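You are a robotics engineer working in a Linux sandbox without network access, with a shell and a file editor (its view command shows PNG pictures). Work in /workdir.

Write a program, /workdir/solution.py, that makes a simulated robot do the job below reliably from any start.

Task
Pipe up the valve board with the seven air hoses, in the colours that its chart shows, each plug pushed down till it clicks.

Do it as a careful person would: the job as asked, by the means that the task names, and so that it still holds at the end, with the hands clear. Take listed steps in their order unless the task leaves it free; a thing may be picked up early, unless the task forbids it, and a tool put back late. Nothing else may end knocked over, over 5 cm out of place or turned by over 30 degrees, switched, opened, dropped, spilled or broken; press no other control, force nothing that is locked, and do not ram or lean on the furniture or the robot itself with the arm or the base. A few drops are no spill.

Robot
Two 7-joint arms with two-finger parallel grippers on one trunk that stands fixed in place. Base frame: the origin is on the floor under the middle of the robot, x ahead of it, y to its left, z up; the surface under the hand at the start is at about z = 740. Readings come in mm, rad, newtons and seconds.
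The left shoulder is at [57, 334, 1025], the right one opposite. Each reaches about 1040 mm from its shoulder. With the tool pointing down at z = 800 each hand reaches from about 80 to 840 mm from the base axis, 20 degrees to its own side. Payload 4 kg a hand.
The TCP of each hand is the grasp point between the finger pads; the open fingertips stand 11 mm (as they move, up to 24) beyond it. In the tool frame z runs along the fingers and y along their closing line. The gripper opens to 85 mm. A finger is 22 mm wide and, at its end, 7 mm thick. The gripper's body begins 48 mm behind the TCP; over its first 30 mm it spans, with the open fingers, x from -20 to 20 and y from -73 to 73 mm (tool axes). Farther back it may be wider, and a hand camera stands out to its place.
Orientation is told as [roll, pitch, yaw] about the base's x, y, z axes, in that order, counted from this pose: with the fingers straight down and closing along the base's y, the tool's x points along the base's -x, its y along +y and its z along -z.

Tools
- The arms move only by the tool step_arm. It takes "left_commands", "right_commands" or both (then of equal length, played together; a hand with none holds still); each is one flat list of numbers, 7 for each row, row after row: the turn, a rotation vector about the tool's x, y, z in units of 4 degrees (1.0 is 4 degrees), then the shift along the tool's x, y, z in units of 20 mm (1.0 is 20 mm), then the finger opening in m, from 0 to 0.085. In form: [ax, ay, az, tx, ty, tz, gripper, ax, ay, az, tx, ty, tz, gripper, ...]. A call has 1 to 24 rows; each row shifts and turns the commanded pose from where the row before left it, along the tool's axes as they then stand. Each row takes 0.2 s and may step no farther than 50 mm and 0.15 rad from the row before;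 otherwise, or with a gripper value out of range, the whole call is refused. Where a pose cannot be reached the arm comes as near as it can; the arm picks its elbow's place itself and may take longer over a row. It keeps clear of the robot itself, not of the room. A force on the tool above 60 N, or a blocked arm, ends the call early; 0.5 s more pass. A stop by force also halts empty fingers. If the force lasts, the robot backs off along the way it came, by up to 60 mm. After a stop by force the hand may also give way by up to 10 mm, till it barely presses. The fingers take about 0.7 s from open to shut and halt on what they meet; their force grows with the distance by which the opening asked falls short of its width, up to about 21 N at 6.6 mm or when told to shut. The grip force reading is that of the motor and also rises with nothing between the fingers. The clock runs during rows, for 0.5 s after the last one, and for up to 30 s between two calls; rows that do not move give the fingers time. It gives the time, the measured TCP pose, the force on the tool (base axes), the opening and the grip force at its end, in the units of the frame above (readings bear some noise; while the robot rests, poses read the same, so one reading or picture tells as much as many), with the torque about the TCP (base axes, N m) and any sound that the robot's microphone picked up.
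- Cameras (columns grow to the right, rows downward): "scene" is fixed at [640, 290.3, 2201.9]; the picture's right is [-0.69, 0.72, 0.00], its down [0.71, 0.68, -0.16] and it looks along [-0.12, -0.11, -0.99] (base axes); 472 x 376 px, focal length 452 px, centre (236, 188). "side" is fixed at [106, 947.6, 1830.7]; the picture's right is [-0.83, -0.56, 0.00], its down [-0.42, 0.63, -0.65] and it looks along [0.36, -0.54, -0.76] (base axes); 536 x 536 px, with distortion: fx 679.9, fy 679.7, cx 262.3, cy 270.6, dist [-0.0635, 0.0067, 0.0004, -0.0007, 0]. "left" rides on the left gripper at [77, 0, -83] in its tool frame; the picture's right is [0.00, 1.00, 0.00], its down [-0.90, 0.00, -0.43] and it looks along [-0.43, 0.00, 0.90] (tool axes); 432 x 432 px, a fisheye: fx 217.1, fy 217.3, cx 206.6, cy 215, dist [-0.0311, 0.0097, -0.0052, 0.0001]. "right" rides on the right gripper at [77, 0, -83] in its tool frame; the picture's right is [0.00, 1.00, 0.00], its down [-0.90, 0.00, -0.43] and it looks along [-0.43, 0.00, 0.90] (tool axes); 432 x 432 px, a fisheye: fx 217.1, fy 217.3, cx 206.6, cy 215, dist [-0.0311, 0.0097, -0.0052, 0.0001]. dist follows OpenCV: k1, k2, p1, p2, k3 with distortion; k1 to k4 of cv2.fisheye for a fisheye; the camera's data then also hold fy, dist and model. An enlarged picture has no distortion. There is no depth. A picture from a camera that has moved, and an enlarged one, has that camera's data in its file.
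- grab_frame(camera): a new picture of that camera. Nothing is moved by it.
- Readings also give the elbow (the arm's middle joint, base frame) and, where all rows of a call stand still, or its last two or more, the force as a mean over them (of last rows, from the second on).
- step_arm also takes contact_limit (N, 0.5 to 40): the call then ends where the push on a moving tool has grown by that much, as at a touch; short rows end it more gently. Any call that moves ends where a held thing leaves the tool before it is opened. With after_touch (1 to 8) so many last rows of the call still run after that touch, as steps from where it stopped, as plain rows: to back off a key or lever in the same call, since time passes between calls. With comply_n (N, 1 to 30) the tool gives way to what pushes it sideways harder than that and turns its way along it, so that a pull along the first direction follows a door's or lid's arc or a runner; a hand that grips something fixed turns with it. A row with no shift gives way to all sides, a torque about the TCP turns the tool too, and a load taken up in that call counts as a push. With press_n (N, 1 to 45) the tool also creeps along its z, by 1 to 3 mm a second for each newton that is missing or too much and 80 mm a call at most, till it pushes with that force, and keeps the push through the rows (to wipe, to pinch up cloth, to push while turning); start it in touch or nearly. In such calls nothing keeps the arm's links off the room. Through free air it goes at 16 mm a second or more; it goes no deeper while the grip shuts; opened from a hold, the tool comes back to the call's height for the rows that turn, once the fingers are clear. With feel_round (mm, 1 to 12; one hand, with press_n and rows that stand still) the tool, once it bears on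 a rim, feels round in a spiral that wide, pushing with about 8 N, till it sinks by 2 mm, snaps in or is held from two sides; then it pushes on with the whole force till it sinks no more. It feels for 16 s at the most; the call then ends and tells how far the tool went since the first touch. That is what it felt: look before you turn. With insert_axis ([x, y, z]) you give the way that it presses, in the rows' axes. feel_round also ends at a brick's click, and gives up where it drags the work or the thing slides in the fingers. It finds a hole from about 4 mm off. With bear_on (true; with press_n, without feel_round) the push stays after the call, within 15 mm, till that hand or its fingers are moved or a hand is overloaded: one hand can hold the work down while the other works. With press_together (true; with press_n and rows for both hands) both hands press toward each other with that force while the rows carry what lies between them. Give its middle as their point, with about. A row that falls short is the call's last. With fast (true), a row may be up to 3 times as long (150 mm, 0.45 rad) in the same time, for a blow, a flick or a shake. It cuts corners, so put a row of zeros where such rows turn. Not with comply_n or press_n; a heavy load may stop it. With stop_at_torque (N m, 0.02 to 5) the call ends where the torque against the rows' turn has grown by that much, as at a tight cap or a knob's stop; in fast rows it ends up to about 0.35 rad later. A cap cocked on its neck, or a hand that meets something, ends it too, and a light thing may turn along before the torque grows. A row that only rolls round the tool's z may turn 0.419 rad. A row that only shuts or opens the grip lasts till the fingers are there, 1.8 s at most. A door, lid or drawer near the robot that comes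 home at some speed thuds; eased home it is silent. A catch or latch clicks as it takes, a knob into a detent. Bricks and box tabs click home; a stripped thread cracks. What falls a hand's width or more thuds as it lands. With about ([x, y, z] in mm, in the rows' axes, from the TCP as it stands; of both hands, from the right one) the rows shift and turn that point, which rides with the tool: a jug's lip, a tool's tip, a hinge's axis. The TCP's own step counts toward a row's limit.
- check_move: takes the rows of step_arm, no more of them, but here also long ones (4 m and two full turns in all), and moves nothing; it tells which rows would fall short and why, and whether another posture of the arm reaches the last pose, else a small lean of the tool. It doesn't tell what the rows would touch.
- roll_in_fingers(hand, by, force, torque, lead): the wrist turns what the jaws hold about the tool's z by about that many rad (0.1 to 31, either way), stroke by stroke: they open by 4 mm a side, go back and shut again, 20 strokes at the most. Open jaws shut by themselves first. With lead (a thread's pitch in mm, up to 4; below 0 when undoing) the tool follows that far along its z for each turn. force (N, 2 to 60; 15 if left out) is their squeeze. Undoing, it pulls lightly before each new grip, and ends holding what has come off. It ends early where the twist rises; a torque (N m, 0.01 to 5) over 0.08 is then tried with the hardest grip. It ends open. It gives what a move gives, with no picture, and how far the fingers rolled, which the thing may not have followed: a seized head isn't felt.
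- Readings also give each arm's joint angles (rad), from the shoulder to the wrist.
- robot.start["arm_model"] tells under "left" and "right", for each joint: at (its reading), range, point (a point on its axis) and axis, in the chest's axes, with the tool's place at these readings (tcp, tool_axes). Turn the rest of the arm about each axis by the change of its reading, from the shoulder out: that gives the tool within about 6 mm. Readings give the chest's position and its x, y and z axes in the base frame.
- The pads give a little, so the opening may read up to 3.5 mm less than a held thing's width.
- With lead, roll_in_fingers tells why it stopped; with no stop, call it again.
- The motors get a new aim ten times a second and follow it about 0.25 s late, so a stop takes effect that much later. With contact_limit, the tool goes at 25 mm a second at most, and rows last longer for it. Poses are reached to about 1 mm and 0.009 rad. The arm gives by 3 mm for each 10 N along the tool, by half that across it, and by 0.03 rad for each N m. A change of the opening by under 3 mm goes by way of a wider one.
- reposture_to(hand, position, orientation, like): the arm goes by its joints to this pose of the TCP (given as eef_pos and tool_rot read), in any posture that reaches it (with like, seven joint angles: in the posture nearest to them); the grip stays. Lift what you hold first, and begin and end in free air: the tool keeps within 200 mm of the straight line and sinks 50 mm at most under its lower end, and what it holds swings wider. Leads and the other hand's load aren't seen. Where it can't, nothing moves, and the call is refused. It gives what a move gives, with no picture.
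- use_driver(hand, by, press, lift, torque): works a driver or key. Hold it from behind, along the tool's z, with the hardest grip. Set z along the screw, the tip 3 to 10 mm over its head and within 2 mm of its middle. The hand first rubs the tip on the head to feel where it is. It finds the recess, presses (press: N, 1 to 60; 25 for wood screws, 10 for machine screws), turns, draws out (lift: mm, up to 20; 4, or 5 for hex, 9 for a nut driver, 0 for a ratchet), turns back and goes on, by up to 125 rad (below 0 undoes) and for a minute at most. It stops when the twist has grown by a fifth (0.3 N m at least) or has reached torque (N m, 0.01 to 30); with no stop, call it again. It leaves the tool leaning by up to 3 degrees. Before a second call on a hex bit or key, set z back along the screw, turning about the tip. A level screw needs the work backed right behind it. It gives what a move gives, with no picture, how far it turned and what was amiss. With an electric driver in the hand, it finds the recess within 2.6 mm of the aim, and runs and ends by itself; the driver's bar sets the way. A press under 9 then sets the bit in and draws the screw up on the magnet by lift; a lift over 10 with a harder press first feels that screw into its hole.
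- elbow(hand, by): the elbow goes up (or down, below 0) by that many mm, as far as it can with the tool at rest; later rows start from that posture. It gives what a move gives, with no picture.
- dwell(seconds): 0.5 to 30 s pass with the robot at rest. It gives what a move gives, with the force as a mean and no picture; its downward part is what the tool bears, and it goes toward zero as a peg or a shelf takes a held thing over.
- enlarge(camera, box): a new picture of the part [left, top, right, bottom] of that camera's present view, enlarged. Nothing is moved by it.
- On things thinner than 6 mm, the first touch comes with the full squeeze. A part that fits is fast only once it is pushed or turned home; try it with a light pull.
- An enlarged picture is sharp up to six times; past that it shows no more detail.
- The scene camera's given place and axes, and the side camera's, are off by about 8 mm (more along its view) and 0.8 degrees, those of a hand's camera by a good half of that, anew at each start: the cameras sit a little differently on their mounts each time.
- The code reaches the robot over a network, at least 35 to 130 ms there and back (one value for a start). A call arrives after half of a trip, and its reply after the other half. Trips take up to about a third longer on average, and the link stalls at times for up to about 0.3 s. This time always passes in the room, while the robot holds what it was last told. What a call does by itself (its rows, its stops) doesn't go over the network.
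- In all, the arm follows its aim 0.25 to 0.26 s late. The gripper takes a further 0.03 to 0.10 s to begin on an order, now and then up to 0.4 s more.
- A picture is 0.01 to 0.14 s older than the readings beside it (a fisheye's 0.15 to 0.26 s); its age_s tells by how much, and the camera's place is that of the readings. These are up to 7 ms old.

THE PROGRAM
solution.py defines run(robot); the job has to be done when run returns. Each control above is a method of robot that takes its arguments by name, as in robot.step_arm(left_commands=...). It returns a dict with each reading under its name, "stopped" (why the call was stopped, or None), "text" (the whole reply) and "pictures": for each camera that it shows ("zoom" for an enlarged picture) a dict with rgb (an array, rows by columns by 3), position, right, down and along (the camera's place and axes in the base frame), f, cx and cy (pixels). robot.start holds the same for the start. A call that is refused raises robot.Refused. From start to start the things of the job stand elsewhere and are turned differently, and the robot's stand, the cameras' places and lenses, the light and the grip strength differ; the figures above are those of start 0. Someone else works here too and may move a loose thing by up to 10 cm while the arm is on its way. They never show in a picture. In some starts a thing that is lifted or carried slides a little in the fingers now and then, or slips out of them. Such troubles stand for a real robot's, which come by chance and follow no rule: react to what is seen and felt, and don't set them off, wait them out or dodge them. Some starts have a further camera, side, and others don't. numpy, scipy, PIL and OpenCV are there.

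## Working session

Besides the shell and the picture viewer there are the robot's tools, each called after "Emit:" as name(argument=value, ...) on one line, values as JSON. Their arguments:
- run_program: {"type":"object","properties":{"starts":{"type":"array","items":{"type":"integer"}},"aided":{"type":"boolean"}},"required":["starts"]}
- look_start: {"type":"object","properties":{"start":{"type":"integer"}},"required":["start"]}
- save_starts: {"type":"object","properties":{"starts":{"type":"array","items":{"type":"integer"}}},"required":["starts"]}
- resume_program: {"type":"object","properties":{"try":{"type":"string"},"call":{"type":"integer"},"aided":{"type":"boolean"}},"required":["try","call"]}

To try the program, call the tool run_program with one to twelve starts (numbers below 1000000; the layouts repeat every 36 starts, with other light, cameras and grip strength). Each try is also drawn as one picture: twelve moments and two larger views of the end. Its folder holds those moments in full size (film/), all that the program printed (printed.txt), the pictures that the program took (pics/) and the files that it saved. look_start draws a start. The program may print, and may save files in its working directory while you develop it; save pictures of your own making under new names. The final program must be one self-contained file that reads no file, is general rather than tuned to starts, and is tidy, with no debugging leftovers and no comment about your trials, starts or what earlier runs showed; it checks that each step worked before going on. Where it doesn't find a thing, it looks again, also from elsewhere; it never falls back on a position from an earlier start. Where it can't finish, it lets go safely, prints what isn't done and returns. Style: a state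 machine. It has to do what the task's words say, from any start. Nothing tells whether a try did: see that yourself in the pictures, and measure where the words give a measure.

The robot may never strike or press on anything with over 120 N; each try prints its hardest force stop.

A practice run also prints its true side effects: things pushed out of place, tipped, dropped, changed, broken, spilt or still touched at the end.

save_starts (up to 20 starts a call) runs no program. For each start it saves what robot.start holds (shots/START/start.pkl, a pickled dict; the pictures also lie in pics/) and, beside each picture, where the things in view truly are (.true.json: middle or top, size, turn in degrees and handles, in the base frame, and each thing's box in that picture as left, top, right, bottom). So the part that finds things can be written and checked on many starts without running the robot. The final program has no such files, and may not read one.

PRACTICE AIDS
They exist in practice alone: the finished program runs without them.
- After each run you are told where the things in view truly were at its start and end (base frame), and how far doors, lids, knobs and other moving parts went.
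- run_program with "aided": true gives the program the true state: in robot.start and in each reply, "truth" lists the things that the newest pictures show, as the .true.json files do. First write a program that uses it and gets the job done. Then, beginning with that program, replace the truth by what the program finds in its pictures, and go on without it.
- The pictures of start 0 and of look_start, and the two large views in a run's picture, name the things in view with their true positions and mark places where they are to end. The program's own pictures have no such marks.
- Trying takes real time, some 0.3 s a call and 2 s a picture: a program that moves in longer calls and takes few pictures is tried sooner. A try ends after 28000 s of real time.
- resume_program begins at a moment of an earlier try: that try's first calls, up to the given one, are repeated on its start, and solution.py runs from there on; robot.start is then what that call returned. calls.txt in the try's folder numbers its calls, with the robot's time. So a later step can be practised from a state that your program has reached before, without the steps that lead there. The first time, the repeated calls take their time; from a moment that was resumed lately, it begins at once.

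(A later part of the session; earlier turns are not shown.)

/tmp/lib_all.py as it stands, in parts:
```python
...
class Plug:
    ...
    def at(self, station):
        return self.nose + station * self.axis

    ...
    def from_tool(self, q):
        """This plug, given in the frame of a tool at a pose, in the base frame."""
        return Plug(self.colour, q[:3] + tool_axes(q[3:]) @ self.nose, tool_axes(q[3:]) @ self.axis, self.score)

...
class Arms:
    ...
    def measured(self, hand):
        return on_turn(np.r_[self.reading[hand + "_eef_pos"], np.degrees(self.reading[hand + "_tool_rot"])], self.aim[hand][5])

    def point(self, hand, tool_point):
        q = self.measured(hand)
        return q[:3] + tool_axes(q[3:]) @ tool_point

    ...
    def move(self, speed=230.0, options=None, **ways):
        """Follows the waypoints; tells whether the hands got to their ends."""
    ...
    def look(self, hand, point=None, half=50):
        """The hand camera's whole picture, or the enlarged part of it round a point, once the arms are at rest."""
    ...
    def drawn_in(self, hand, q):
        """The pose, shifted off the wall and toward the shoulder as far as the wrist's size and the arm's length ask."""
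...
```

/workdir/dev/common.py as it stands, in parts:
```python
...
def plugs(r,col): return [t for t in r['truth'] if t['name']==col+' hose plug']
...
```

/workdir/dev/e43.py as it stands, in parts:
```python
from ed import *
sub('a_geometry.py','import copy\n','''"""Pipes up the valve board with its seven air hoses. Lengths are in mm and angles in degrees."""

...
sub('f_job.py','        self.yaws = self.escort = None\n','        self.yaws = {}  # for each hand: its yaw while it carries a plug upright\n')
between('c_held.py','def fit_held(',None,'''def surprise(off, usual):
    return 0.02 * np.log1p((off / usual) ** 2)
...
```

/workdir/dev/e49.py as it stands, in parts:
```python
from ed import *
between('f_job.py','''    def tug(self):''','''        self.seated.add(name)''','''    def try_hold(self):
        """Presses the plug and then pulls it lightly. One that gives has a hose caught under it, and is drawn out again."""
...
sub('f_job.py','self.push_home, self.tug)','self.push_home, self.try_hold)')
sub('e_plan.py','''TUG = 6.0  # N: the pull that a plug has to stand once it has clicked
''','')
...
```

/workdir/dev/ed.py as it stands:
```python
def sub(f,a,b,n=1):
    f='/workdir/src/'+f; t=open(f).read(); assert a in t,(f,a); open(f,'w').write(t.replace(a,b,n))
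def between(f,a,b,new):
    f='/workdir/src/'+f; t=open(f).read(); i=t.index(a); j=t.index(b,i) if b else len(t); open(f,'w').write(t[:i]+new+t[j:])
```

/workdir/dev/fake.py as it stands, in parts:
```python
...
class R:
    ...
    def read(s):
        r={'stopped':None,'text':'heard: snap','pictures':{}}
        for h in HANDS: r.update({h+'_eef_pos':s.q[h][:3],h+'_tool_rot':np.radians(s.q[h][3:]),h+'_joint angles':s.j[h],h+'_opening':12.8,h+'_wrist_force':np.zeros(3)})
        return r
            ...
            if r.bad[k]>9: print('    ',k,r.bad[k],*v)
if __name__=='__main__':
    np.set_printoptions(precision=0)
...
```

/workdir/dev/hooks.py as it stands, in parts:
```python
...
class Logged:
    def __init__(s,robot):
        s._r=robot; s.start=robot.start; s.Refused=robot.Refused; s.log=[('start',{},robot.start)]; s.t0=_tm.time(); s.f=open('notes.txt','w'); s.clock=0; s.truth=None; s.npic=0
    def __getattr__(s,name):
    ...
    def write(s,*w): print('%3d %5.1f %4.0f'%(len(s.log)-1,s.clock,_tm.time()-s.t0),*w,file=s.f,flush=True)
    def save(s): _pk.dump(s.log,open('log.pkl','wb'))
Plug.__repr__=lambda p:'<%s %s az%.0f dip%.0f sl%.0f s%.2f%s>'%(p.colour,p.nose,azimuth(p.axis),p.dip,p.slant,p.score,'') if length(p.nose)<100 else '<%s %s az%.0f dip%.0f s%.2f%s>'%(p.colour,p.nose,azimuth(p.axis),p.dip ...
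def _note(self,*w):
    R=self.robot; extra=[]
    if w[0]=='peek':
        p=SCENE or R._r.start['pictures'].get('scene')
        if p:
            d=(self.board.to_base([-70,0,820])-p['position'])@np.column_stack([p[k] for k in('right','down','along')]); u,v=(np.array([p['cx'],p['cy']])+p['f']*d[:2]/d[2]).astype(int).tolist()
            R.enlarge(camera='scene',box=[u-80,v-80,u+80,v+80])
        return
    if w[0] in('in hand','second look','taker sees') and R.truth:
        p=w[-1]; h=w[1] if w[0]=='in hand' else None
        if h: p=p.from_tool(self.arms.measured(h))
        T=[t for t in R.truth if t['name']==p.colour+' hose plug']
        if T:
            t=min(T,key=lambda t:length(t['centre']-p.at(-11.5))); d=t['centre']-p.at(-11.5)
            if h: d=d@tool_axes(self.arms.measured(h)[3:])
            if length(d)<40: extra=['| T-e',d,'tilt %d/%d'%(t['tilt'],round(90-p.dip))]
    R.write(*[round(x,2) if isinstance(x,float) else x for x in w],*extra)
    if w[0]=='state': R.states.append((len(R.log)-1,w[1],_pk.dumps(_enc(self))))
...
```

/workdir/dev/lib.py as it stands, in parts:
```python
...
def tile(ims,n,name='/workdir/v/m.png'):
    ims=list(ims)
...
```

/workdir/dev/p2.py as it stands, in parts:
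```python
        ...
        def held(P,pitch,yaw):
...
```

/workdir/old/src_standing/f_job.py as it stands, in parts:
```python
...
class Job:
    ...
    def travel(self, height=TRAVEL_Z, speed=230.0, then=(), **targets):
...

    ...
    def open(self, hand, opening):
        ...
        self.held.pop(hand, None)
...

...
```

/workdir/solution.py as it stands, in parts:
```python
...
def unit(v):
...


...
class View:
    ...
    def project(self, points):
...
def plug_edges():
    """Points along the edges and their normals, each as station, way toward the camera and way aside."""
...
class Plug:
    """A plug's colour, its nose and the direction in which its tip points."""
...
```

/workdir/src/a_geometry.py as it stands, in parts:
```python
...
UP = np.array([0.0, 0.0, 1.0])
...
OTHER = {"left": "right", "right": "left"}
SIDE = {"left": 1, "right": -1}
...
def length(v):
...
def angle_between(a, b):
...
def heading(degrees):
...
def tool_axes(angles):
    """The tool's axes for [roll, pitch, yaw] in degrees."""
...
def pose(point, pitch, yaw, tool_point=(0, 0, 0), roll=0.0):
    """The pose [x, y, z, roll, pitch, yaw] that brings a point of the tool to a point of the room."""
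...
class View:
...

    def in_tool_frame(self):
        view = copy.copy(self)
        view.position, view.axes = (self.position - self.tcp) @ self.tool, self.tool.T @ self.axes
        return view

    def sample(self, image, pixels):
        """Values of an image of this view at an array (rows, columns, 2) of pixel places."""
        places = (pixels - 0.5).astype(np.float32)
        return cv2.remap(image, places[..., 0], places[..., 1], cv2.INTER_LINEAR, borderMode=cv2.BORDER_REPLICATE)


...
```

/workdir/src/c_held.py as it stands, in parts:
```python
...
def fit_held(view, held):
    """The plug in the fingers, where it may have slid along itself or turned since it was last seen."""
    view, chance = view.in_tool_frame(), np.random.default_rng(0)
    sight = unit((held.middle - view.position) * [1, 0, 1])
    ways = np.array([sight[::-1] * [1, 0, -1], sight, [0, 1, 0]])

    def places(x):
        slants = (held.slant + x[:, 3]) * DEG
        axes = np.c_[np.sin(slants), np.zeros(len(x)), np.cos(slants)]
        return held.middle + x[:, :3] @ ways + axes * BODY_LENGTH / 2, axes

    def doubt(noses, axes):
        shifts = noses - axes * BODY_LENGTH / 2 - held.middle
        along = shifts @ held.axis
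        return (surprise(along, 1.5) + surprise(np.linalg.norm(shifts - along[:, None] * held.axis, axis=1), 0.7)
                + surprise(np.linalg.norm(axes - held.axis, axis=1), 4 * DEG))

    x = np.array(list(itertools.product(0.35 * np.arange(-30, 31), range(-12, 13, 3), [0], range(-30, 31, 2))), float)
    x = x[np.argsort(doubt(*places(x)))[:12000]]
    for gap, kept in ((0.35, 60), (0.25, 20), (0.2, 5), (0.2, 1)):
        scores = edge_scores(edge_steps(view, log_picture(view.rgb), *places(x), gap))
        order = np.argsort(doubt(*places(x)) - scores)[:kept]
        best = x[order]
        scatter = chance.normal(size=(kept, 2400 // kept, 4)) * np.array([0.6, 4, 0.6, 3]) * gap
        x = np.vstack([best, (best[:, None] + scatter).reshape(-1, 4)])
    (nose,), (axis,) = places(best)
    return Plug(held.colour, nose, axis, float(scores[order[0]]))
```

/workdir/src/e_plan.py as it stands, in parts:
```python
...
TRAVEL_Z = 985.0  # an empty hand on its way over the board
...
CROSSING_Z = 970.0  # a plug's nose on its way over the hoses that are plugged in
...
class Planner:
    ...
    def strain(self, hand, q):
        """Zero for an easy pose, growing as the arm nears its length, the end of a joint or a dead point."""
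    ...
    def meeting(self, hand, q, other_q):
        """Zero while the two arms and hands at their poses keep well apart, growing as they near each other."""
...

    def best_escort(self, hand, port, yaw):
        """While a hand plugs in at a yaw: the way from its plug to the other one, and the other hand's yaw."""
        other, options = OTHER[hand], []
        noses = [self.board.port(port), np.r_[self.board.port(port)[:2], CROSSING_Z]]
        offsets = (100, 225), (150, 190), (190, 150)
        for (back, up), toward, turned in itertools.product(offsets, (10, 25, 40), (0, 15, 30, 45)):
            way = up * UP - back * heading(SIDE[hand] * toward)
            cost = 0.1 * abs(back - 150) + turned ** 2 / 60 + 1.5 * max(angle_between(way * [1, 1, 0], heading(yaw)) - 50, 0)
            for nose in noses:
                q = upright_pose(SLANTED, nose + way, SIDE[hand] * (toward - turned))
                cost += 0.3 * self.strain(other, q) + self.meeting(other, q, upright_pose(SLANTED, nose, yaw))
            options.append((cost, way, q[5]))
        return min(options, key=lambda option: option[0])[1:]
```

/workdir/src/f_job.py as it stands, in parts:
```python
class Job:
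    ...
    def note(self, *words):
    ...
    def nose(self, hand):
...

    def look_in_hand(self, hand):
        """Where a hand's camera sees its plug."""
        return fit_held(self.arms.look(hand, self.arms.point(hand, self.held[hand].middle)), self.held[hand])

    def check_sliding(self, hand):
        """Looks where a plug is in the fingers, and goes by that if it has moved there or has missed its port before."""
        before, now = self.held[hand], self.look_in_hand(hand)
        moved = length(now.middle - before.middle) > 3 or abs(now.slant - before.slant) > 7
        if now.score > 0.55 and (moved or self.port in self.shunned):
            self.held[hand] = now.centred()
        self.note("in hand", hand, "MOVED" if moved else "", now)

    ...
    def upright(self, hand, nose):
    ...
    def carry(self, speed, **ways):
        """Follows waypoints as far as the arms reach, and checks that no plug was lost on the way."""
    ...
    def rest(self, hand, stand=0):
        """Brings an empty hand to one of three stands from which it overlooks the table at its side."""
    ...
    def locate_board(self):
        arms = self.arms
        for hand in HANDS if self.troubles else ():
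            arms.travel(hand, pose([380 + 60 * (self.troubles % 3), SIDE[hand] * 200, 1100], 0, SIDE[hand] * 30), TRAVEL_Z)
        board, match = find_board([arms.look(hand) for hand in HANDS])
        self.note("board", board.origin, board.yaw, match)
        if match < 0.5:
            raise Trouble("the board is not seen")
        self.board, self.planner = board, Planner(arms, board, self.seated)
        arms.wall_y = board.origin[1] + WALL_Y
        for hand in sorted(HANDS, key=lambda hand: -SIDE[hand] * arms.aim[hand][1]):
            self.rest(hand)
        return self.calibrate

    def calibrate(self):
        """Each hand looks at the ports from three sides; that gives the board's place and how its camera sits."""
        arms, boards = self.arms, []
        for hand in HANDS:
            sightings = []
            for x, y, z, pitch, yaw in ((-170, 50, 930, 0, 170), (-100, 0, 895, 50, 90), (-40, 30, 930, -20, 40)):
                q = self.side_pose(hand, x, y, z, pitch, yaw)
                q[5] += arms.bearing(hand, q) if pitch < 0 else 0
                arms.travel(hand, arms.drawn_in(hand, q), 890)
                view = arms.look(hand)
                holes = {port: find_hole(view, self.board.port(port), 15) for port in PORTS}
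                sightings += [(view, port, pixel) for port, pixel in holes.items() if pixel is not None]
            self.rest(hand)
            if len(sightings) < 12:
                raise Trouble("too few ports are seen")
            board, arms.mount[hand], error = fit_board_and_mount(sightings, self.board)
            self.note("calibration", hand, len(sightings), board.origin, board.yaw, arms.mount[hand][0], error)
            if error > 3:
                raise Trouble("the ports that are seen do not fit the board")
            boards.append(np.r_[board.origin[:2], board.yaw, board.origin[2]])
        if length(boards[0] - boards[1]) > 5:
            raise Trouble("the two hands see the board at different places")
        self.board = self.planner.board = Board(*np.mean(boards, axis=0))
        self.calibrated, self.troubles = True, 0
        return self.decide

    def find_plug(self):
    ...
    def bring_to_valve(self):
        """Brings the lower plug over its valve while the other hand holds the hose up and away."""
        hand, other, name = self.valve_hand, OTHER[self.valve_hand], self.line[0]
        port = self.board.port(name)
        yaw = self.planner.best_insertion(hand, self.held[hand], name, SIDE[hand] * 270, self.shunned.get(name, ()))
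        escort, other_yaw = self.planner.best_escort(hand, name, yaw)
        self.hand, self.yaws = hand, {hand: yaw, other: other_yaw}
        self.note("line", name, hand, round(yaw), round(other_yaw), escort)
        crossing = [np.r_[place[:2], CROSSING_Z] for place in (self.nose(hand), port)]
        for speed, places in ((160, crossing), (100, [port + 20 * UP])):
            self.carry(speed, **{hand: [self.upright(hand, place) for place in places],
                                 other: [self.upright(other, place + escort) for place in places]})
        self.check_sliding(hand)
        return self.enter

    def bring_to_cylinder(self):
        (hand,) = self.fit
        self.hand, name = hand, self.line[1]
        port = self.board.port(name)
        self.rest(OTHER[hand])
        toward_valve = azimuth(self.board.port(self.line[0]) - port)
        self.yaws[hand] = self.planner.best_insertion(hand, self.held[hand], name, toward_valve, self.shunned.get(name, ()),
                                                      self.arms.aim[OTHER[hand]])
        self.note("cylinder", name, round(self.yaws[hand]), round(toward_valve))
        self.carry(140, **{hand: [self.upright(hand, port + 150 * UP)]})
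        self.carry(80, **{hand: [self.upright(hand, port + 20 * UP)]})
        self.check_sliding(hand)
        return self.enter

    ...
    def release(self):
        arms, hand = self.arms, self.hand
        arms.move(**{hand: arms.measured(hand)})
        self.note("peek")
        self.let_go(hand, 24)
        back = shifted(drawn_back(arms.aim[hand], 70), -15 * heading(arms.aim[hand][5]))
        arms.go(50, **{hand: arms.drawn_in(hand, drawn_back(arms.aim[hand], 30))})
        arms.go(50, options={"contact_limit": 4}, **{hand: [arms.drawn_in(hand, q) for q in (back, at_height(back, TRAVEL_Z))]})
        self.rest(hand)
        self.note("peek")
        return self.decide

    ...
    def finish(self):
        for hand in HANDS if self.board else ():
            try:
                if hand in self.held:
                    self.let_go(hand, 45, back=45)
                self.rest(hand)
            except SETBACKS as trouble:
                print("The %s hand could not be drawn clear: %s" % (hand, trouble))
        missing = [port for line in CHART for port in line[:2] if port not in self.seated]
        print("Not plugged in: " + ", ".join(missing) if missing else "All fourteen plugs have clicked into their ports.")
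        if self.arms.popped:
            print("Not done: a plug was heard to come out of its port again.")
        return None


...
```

```bash
cd /workdir && cat > dev/e50.py <<'E'
from ed import *
between('a_geometry.py','    def in_tool_frame(self):','    def sample(','''    def in_frame(self, q):
        """This view in the frame of a tool at a pose."""
        view, axes = copy.copy(self), tool_axes(q[3:])
        view.position, view.axes = (self.position - q[:3]) @ axes, axes.T @ self.axes
        return view

''')
sub('c_held.py','    view, chance = view.in_tool_frame(), np.random.default_rng(0)\n','    chance = np.random.default_rng(0)\n')
between('f_job.py','    def look_in_hand(self, hand):','    def check_sliding','''    def view_of_plug(self, hand, camera, half):
        """What a camera shows of the plug in a hand, in that hand's frame."""
        view = self.arms.look(camera, self.arms.point(hand, self.held[hand].middle), half)
        return view.in_frame(self.arms.measured(hand))

    def look_in_hand(self, hand):
        """Where a hand's camera sees its plug."""
        return fit_held(self.view_of_plug(hand, hand, 50), self.held[hand])

    def check_from_side(self, hand):
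        """The other hand's camera tells what a hand's own hardly shows: how deep and how slanted its plug sits."""
        own, side = self.view_of_plug(hand, hand, 50), self.view_of_plug(hand, OTHER[hand], 36)
        self.note("side", hand, own, side)

''')
sub('f_job.py','''        crossing = [np.r_[place[:2], CROSSING_Z] for place in (self.nose(hand), port)]
        for speed, places in ((160, crossing), (100, [port + 20 * UP])):
            self.carry(speed, **{hand: [self.upright(hand, place) for place in places],
                                 other: [self.upright(other, place + escort) for place in places]})
        self.check_sliding(hand)
''','''
        def ways(*places):
            return {hand: [self.upright(hand, place) for place in places],
                    other: [self.upright(other, place + escort) for place in places]}

        self.carry(160, **ways(*(np.r_[place[:2], CROSSING_Z] for place in (self.nose(hand), port))))
        self.check_from_side(hand)
        self.carry(100, **ways(port + 20 * UP))
        self.check_sliding(hand)
''')
sub('f_job.py','''        self.rest(OTHER[hand])
        toward_valve''','''        q = self.planner.best_side_view(OTHER[hand], self.nose(hand), self.arms.aim[hand])
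        if q is not None:
            self.arms.travel(OTHER[hand], q, TRAVEL_Z)
            self.check_from_side(hand)
        self.rest(OTHER[hand])
        toward_valve''')
sub('f_job.py','''        self.rest(hand)
        self.note("peek")
        return self.decide
''','''        return self.decide
''')
sub('f_job.py','''        arms.move(**{hand: arms.measured(hand)})
        self.note("peek")
''','''        arms.move(**{hand: arms.measured(hand)})
''')
sub('f_job.py','''        missing = [port''','''        self.note("peek")
        missing = [port''')
sub('e_plan.py','''    def best_escort(self''','''    def best_side_view(self, hand, nose, other_q):
        """The pose from which an empty hand sees the other hand's plug from the side, or None."""
        options = []
        for yaw in SIDE[hand] * np.arange(240, 321, 10):
            q = self.arms.drawn_in(hand, pose(nose + 90 * UP - 150 * heading(yaw), -45, yaw))
            askew = abs(90 - angle_between(heading(yaw), heading(other_q[5])))
            options.append((0.5 * self.strain(hand, q) + self.meeting(hand, q, other_q) + askew ** 2 / 20, q))
        cost, q = min(options, key=lambda option: option[0])
        return q if cost < 120 else None

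    def best_escort(self''')
t=open('/workdir/dev/hooks.py').read()
if "w[0]=='side'" not in t:
    t=t.replace("    if w[0] in('in hand','second look'","""    if w[0]=='side':
        h=w[1]; p=self.held[h]; q=self.arms.measured(h); c=p.from_tool(q).at(-11.5)
        T=[t for t in R.truth or [] if 'plug' in t['name'] and length(t['centre']-c)<20]
        R.samples.append(dict(call=len(R.log)-1,hand=h,port=self.port,q=q,held=(p.colour,p.nose,p.axis),truth=T[0] if T else None,views=[v.__dict__ for v in w[2:4]]))
        w=('side',h,*w[4:],(T[0]['centre']-c)@tool_axes(q[3:]) if T else '')
    if w[0] in('in hand','second look'""",1)
    t=t.replace("s.truth=None; s.npic=0","s.truth=None; s.npic=0; s.samples=[]").replace("def save(s): _pk.dump(s.log,open('log.pkl','wb'))","def save(s): _pk.dump(s.log,open('log.pkl','wb')); _pk.dump(s.samples,open('samples.pkl','wb'))")
    open('/workdir/dev/hooks.py','w').write(t)
E
./py dev/e50.py && grep -n "in_tool_frame" src/* dev/fake.py dev/dr.py; bash dev/all.sh 2>&1 | tail -12; ./build.sh; ./py - <<'E'
import pickle
log=pickle.load(open('/workdir/runs/058_start114/log.pkl','rb'))
print([r['truth'][1] for n,k,r in log if 'truth' in r and r['truth']][-1], [len(r['truth']) for n,k,r in log if 'truth' in r])
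E
```

```text
                                ~~~~~^^
  File "/tmp/lib_all.py", line 1213, in run
    state = state()
  File "/tmp/lib_all.py", line 1611, in grip_hanging
    seen = self.look_in_hand(hand)
  File "/tmp/lib_all.py", line 1260, in look_in_hand
    return fit_held(self.view_of_plug(hand, hand, 50), self.held[hand])
                    ~~~~~~~~~~~~~~~~~^^^^^^^^^^^^^^^^
  File "/tmp/lib_all.py", line 1256, in view_of_plug
    return view.in_frame(self.arms.measured(hand))
           ^^^^^^^^^^^^^
AttributeError: type object 'V' has no attribute 'in_frame'
1850 solution.py
{'name': 'red hose plug', 'centre': [470.0, 354.0, 746.0], 'size': [13.0, 13.0, 47.0], 'yaw': 176.0, 'tilt': 90, 'foot_top_z': [740.0, 753.0]} [16, 16, 16, 16, 16, 16, 16, 16, 16, 16, 16, 16, 16, 16, 16]
```

```bash
cd /workdir && cat dev/all.sh; grep -n "class V" -A8 dev/fake.py dev/dr.py | head -30; grep -n "fit_held" dev/fake.py dev/dr.py
```

```text
cd /workdir/dev; (python3 fake.py $(seq -s, 0 17) $@ > /tmp/f1 & python3 fake.py $(seq -s, 18 35) $@ > /tmp/f2; wait); cat /tmp/f1 /tmp/f2 | grep -v "^All" | grep -v "rep[0-9]* $" | cut -c1-260
dev/fake.py:67:class V: position=np.array([0,0,1000.])
dev/fake.py-68-def same(views,p,**k):
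dev/fake.py-69-    p=p[0] if isinstance(p,list) else p
dev/fake.py-70-    return Plug(p.colour,p.nose,p.axis,1.0)
dev/fake.py-71-import lib
dev/fake.py-72-lib.fit_lying=same; lib.find_hanging=lambda v,b,e:same(0,e); lib.novelty=lambda a,b:np.zeros(1)
dev/fake.py-73-lib.clutter=lambda *a:0; lib.landings=lambda *a:[18]; lib.fit_held=lambda v,p:same(0,p); lib.find_hole=lambda *a:1
dev/fake.py-74-def true_plugs(st):
dev/fake.py-75-    H={}
dev/fake.py:73:lib.clutter=lambda *a:0; lib.landings=lambda *a:[18]; lib.fit_held=lambda v,p:same(0,p); lib.find_hole=lambda *a:1
```

```bash
cd /workdir && sed -i 's/^class V: position=np.array(\[0,0,1000.\])/class V:\n    position=np.array([0,0,1000.])\n    in_frame=staticmethod(lambda q: V)/' dev/fake.py && sed -i 's/lib.fit_held=lambda v,p:same(0,p)/lib.fit_held=lambda v,p,*a:same(0,p); lib.fit_from_side=lambda v,p,*a:same(0,p)/' dev/fake.py && bash dev/all.sh 2>&1 | tail -20; sed -n 1,66p dev/fake.py | grep -n "print\|gap\|room" | head
```

```text
0 [696. 112.] t766 cpu4 rep52 1B bring_to_valve elbowwall 1; P bring_to_valve elbowwall 1
1 [752. 112.] t777 cpu4 rep52  locate_board lj3 78
3 [656. -88.] t769 cpu4 rep52  locate_board rj3 69
8 [596. -32.] t766 cpu4 rep52  locate_board rj3 71
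16 [644. -88.] t767 cpu4 rep52  locate_board rj3 77
18 [700.  68.] t772 cpu4 rep53  locate_board lj3 81;  locate_board ldev 180
21 [656. -84.] t769 cpu4 rep52  locate_board rj3 74
32 [596.   8.] t768 cpu4 rep52  locate_board lj3 80
33 [604. -44.] t768 cpu4 rep52  locate_board rj3 77
1:# kinematic dry run of the whole job with made-up perception: reports reach/joint/wall/gap problems
28:            room=J.planner.room(s.q[h])
29:            if room<(15 if swing else 0) and not s.tag.endswith(('enter','push_home','release')): s.flag(h[0]+('sroom' if swing else 'room'),15*swing-room)
34:        g=hands_gap(*s.q.values())
```

Emit:
run_program(starts=[114,116,112,111,79,98], aided=true)

```text
start 114: the program ran to its end; ended at 1246 s after 892 calls; force stops 0; side effects: none; picture: runs/059_start114/film.png
truly, at the start (base frame, mm): red air hose middle [496.0, 464.0, 743.0]; red hose plug middle [470.0, 354.0, 746.0], turned 176.0 degrees; red hose plug middle [510.0, 351.0, 746.0], turned -3.0 degrees; blue air hose middle [577.0, 407.0, 743.0]; blue hose plug middle [555.0, 296.0, 746.0], turned 179.0 degrees; blue hose plug middle [595.0, 295.0, 746.0], turned 0.0 degrees; blue air hose middle [651.0, -333.0, 743.0]; blue hose plug middle [601.0, -230.0, 746.0], turned -164.0 degrees; blue hose plug middle [639.0, -219.0, 746.0], turned 16.0 degrees; blue air hose middle [793.0, 424.0, 743.0]; blue hose plug middle [744.0, 322.0, 746.0], turned 162.0 degrees; blue hose plug middle [783.0, 310.0, 746.0], turned -17.0 degrees; white air hose middle [464.0, -316.0, 743.0]; white hose plug middle [458.0, -203.0, 746.0], turned 172.0 degrees; white hose plug middle [498.0, -208.0, 746.0], turned 172.0 degrees; white air hose middle [637.0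, 462.0, 743.0]
truly, at the end (base frame, mm): red air hose middle [635.0, 171.0, 841.0]; red hose plug middle [580.0, 215.0, 808.0], turned 111.0 degrees; red hose plug middle [704.0, 215.0, 800.0], turned 176.0 degrees; blue air hose middle [631.0, 71.0, 823.0]; blue hose plug middle [605.0, 140.0, 810.0], turned 77.0 degrees; blue hose plug middle [704.0, 60.0, 800.0], turned 174.0 degrees; blue air hose middle [653.0, 1.0, 863.0]; blue hose plug middle [604.0, -60.0, 810.0], turned 99.0 degrees; blue hose plug middle [704.0, -39.0, 800.0], turned -10.0 degrees; blue air hose middle [704.0, 62.0, 858.0]; blue hose plug middle [704.0, 160.0, 800.0], turned 90.0 degrees; blue hose plug middle [605.0, 40.0, 810.0], turned 93.0 degrees; white air hose middle [640.0, 125.0, 840.0]; white hose plug middle [704.0, 20.0, 800.0], turned 74.0 degrees; white hose plug middle [520.0, 140.0, 810.0], turned 119.0 degrees; white air hose middle [650.0, 26.0, 853.0]
All fourteen plugs have clicked into their ports.

start 116: the program ran to its end; ended at 1263 s after 868 calls; force stops 0; side effects: none; picture: runs/059_start116/film.png
truly, at the start (base frame, mm): red air hose middle [388.0, 331.0, 743.0]; red hose plug middle [351.0, 224.0, 746.0], turned 170.0 degrees; red hose plug middle [390.0, 218.0, 746.0], turned -8.0 degrees; blue air hose middle [469.0, 324.0, 743.0]; blue hose plug middle [454.0, 211.0, 746.0], turned -178.0 degrees; blue hose plug middle [494.0, 213.0, 746.0], turned 3.0 degrees; blue air hose middle [527.0, -388.0, 743.0]; blue hose plug middle [497.0, -278.0, 746.0], turned -175.0 degrees; blue hose plug middle [537.0, -275.0, 746.0], turned 5.0 degrees; blue air hose middle [637.0, 332.0, 743.0]; blue hose plug middle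 [608.0, 222.0, 746.0], turned 175.0 degrees; blue hose plug middle [648.0, 219.0, 746.0], turned -4.0 degrees; white air hose middle [388.0, -398.0, 743.0]; white hose plug middle [364.0, -286.0, 746.0], turned -178.0 degrees; white hose plug middle [404.0, -285.0, 746.0], turned -178.0 degrees; white air hose middle [568.0, 305.0, 743.0]
truly, at the end (base frame, mm): red air hose middle [539.0, 64.0, 853.0]; red hose plug middle [480.0, 115.0, 808.0], turned 74.0 degrees; red hose plug middle [604.0, 115.0, 800.0], turned 162.0 degrees; blue air hose middle [533.0, -33.0, 819.0]; blue hose plug middle [505.0, 40.0, 810.0], turned 58.0 degrees; blue hose plug middle [604.0, -40.0, 800.0], turned 165.0 degrees; blue air hose middle [532.0, -119.0, 846.0]; blue hose plug middle [504.0, -160.0, 810.0], turned 78.0 degrees; blue hose plug middle [604.0, -140.0, 800.0], turned 11.0 degrees; blue air hose middle [577.0, -40.0, 861.0]; blue hose plug middle [505.0, -60.0, 810.0], turned 86.0 degrees; blue hose plug middle [604.0, 60.0, 800.0], turned 165.0 degrees; white air hose middle [536.0, -128.0, 840.0]; white hose plug middle [460.0, -160.0, 810.0], turned 78.0 degrees; white hose plug middle [604.0, -180.0, 800.0], turned 13.0 degrees; white air hose middle [527.0, -58.0, 840.0]
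Trouble in change_places: a hand was stopped on its way: stopped in row 10 (left hand): the held thing left the tool; the commanded pose is now the measured one
All fourteen plugs have clicked into their ports.

start 112: the program ran to its end; ended at 1301 s after 860 calls; force stops 0; side effects: none; picture: runs/059_start112/film.png
truly, at the start (base frame, mm): red air hose middle [400.0, 327.0, 743.0]; red hose plug middle [339.0, 232.0, 746.0], turned 157.0 degrees; red hose plug middle [376.0, 216.0, 746.0], turned -22.0 degrees; blue air hose middle [482.0, 368.0, 743.0]; blue hose plug middle [454.0, 258.0, 746.0], turned 176.0 degrees; blue hose plug middle [494.0, 255.0, 746.0], turned -3.0 degrees; blue air hose middle [523.0, -380.0, 743.0]; blue hose plug middle [483.0, -273.0, 746.0], turned -170.0 degrees; blue hose plug middle [522.0, -266.0, 746.0], turned 11.0 degrees; blue air hose middle [615.0, 307.0, 745.0]; blue hose plug middle [663.0, 205.0, 746.0], turned -148.0 degrees; blue hose plug middle [695.0, 226.0, 746.0], turned -144.0 degrees; white air hose middle [357.0, -416.0, 743.0]; white hose plug middle [354.0, -302.0, 746.0], turned 171.0 degrees; white hose plug middle [393.0, -308.0, 746.0], turned 171.0 degrees; white air hose middle [548.0, 314.0, 744.0]
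truly, at the end (base frame, mm): red air hose middle [536.0, 67.0, 840.0]; red hose plug middle [479.0, 115.0, 808.0], turned 85.0 degrees; red hose plug middle [604.0, 116.0, 800.0], turned 167.0 degrees; blue air hose middle [577.0, -38.0, 863.0]; blue hose plug middle [505.0, -60.0, 810.0], turned 89.0 degrees; blue hose plug middle [604.0, 60.0, 800.0], turned 165.0 degrees; blue air hose middle [534.0, -115.0, 854.0]; blue hose plug middle [505.0, -160.0, 810.0], turned 91.0 degrees; blue hose plug middle [604.0, -140.0, 800.0], turned 12.0 degrees; blue air hose middle [530.0, -26.0, 821.0]; blue hose plug middle [505.0, 40.0, 810.0], turned 88.0 degrees; blue hose plug middle [604.0, -40.0, 800.0], turned 161.0 degrees; white air hose middle [538.0, -125.0, 846.0]; white hose plug middle [460.0, -160.0, 810.0], turned 87.0 degrees; white hose plug middle [604.0, -180.0, 800.0], turned 16.0 degrees; white air hose middle [550.0, -73.0, 845.0]
All fourteen plugs have clicked into their ports.

start 111: the program ran to its end; ended at 1191 s after 821 calls; force stops 0; side effects: none; picture: runs/059_start111/film.png
truly, at the start (base frame, mm): red air hose middle [393.0, 251.0, 743.0]; red hose plug middle [413.0, 140.0, 746.0], turned -161.0 degrees; red hose plug middle [450.0, 153.0, 746.0], turned 20.0 degrees; blue air hose middle [539.0, 287.0, 743.0]; blue hose plug middle [501.0, 180.0, 746.0], turned 170.0 degrees; blue hose plug middle [540.0, 173.0, 746.0], turned -9.0 degrees; blue air hose middle [569.0, -469.0, 743.0]; blue hose plug middle [527.0, -363.0, 746.0], turned -169.0 degrees; blue hose plug middle [566.0, -355.0, 746.0], turned 12.0 degrees; blue air hose middle [672.0, 273.0, 743.0]; blue hose plug middle [675.0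, 159.0, 746.0], turned -168.0 degrees; blue hose plug middle [714.0, 168.0, 746.0], turned -169.0 degrees; white air hose middle [470.0, -433.0, 743.0]; white hose plug middle [403.0, -340.0, 746.0], turned -155.0 degrees; white hose plug middle [439.0, -323.0, 746.0], turned -155.0 degrees; white air hose middle [611.0, 318.0, 743.0]
truly, at the end (base frame, mm): red air hose middle [585.0, 24.0, 842.0]; red hose plug middle [530.0, 65.0, 808.0], turned 90.0 degrees; red hose plug middle [654.0, 65.0, 800.0], turned 165.0 degrees; blue air hose middle [582.0, -79.0, 822.0]; blue hose plug middle [555.0, -10.0, 810.0], turned 74.0 degrees; blue hose plug middle [654.0, -90.0, 800.0], turned 175.0 degrees; blue air hose middle [634.0, -252.0, 852.0]; blue hose plug middle [654.0, -190.0, 800.0], turned 93.0 degrees; blue hose plug middle [554.0, -210.0, 810.0], turned 95.0 degrees; blue air hose middle [652.0, -91.0, 853.0]; blue hose plug middle [654.0, 10.0, 800.0], turned 82.0 degrees; blue hose plug middle [555.0, -110.0, 810.0], turned 79.0 degrees; white air hose middle [565.0, -64.0, 839.0]; white hose plug middle [470.0, -10.0, 810.0], turned 94.0 degrees; white hose plug middle [654.0, -130.0, 800.0], turned 14.0 degrees; white air hose middle [577.0, -105.0, 856.0]
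All fourteen plugs have clicked into their ports.

start 79: the program ran to its end; ended at 1249 s after 848 calls; force stops 0; side effects: none; picture: runs/059_start79/film.png
truly, at the start (base frame, mm): red air hose middle [308.0, 390.0, 743.0]; red hose plug middle [333.0, 280.0, 746.0], turned -157.0 degrees; red hose plug middle [370.0, 295.0, 746.0], turned -157.0 degrees; blue air hose middle [505.0, 421.0, 745.0]; blue hose plug middle [449.0, 323.0, 746.0], turned -23.0 degrees; blue hose plug middle [479.0, 311.0, 746.0], turned -20.0 degrees; blue air hose middle [533.0, -282.0, 743.0]; blue hose plug middle [483.0, -179.0, 746.0], turned -164.0 degrees; blue hose plug middle [521.0, -168.0, 746.0], turned 16.0 degrees; blue air hose middle [623.0, 461.0, 743.0]; blue hose plug middle [605.0, 349.0, 746.0], turned -180.0 degrees; blue hose plug middle [645.0, 349.0, 746.0], turned 1.0 degrees; white air hose middle [348.0, -307.0, 743.0]; white hose plug middle [345.0, -193.0, 746.0], turned 171.0 degrees; white hose plug middle [384.0, -199.0, 746.0], turned 171.0 degrees; white air hose middle [525.0, 451.0, 745.0]
truly, at the end (base frame, mm): red air hose middle [542.0, 172.0, 826.0]; red hose plug middle [480.0, 215.0, 808.0], turned 88.0 degrees; red hose plug middle [604.0, 215.0, 800.0], turned 165.0 degrees; blue air hose middle [538.0, 40.0, 842.0]; blue hose plug middle [604.0, 60.0, 800.0], turned 89.0 degrees; blue hose plug middle [505.0, 140.0, 810.0], turned 50.0 degrees; blue air hose middle [542.0, -1.0, 848.0]; blue hose plug middle [506.0, -60.0, 810.0], turned 87.0 degrees; blue hose plug middle [604.0, -40.0, 800.0], turned 12.0 degrees; blue air hose middle [603.0, 63.0, 858.0]; blue hose plug middle [604.0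, 160.0, 800.0], turned 85.0 degrees; blue hose plug middle [505.0, 40.0, 810.0], turned 87.0 degrees; white air hose middle [540.0, -25.0, 849.0]; white hose plug middle [460.0, -60.0, 810.0], turned 82.0 degrees; white hose plug middle [604.0, -80.0, 800.0], turned 13.0 degrees; white air hose middle [533.0, 71.0, 885.0]
All fourteen plugs have clicked into their ports.

start 98: the program ran to its end; ended at 1403 s after 886 calls; force stops 0; side effects: none; picture: runs/059_start98/film.png
truly, at the start (base frame, mm): red air hose middle [519.0, 430.0, 745.0]; red hose plug middle [459.0, 330.0, 746.0], turned 147.0 degrees; red hose plug middle [488.0, 334.0, 748.0], turned -50.0 degrees; blue air hose middle [549.0, 449.0, 744.0]; blue hose plug middle [536.0, 343.0, 746.0], turned 6.0 degrees; blue hose plug middle [570.0, 332.0, 746.0], turned 2.0 degrees; blue air hose middle [644.0, -278.0, 743.0]; blue hose plug middle [595.0, -175.0, 746.0], turned -165.0 degrees; blue hose plug middle [633.0, -164.0, 746.0], turned 16.0 degrees; blue air hose middle [724.0, 441.0, 743.0]; blue hose plug middle [700.0, 330.0, 746.0], turned 177.0 degrees; blue hose plug middle [740.0, 328.0, 746.0], turned -2.0 degrees; white air hose middle [491.0, -327.0, 743.0]; white hose plug middle [475.0, -214.0, 746.0], turned 178.0 degrees; white hose plug middle [515.0, -216.0, 746.0], turned 178.0 degrees; white air hose middle [633.0, 465.0, 743.0]
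truly, at the end (base frame, mm): red air hose middle [660.0, 221.0, 904.0]; red hose plug middle [580.0, 215.0, 808.0], turned -28.0 degrees; red hose plug middle [704.0, 215.0, 800.0], turned -73.0 degrees; blue air hose middle [636.0, 65.0, 828.0]; blue hose plug middle [605.0, 140.0, 810.0], turned 70.0 degrees; blue hose plug middle [704.0, 60.0, 800.0], turned -174.0 degrees; blue air hose middle [643.0, -1.0, 847.0]; blue hose plug middle [605.0, -60.0, 810.0], turned 89.0 degrees; blue hose plug middle [704.0, -39.0, 800.0], turned -5.0 degrees; blue air hose middle [703.0, 66.0, 863.0]; blue hose plug middle [704.0, 160.0, 800.0], turned 100.0 degrees; blue hose plug middle [605.0, 40.0, 810.0], turned 86.0 degrees; white air hose middle [631.0, 110.0, 834.0]; white hose plug middle [519.0, 141.0, 810.0], turned 122.0 degrees; white hose plug middle [704.0, 20.0, 800.0], turned -7.0 degrees; white air hose middle [622.0, 58.0, 832.0]
Trouble in bring_to_valve: a hand was stopped on its way: stopped in row 13 (left hand): the held thing left the tool; the commanded pose is now the measured one
All fourteen plugs have clicked into their ports.
```

```bash
cd /workdir && cat > dev/s1.py <<'E'
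from lib import *
def samples(pat='059_*'):
    out=[]
    for f in sorted(glob.glob('/workdir/runs/%s/samples.pkl'%pat)):
        for s in pickle.load(open(f,'rb')):
            s['run']=f.split('/')[-2]; V=[]
            for d in s['views']:
                v=object.__new__(View); v.__dict__.update(d); V.append(v)
            s['own'],s['side']=V; s['held']=Plug(*s['held']); out.append(s)
    return out
def overlay(v,plugs,size=200,half=None):
    im=v.rgb.copy(); pts,_=plug_edges()
    for p,c in plugs:
        aside=unit(np.cross(p.axis,v.position-p.nose)); fr=np.stack([p.axis,np.cross(aside,p.axis),aside])
        for u in v.project(p.nose+pts@fr): cv2.circle(im,(int(u[0]),int(u[1])),1,c,-1)
    if half:
        u=np.clip(v.project(plugs[0][0].nose),half,np.array(im.shape[1::-1])-half).astype(int); im=im[u[1]-half:u[1]+half,u[0]-half:u[0]+half]
    return cv2.resize(im,(size,size),interpolation=cv2.INTER_AREA)
if __name__=='__main__':
    S=samples(); print(len(S),S[0]['side'].rgb.shape,S[0]['side'].f)
    ims=[]
    for s in S[:14]+S[-14:]:
        im=overlay(s['side'],[(s['held'],(0,255,0))],185,120); cv2.putText(im,s['port'],(2,12),0,0.45,(255,255,0),1); ims.append(im)
    tile(ims,7)
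    for s in S[:14]: print(s['port'],s['side'].position,round(length(s['side'].position)))
E
./py dev/s1.py; cmp solution.py old/final_041.py; cp old/final_041.py solution.py
```

```text
84 (432, 432, 3) 969.6
2A [-160.63 -212.17 -206.71] 337
RAM OUT [-27.04 261.42 -56.9 ] 269
2B [-224.85  231.57 -114.77] 343
RAM BACK [ -44.94 -272.06  -52.53] 281
1B [-190.85 -214.97 -187.55] 343
SLIDE BACK [-45.38 261.18 -45.14] 269
1A [-224.46 -205.75 -167.25] 347
SLIDE OUT [-45.67 262.56 -47.4 ] 271
3A [-254.46  223.52  -87.62] 350
CLAMP OUT [-105.8  -264.11   -7.85] 285
P [-231.25 -238.47 -116.59] 352
AIR [-44.8  263.11 -42.29] 270
3B [-253.6   251.94  -38.06] 359
CLAMP BACK [-105.46 -262.99  -17.29] 284
solution.py old/final_041.py differ: byte 6361, line 181
```

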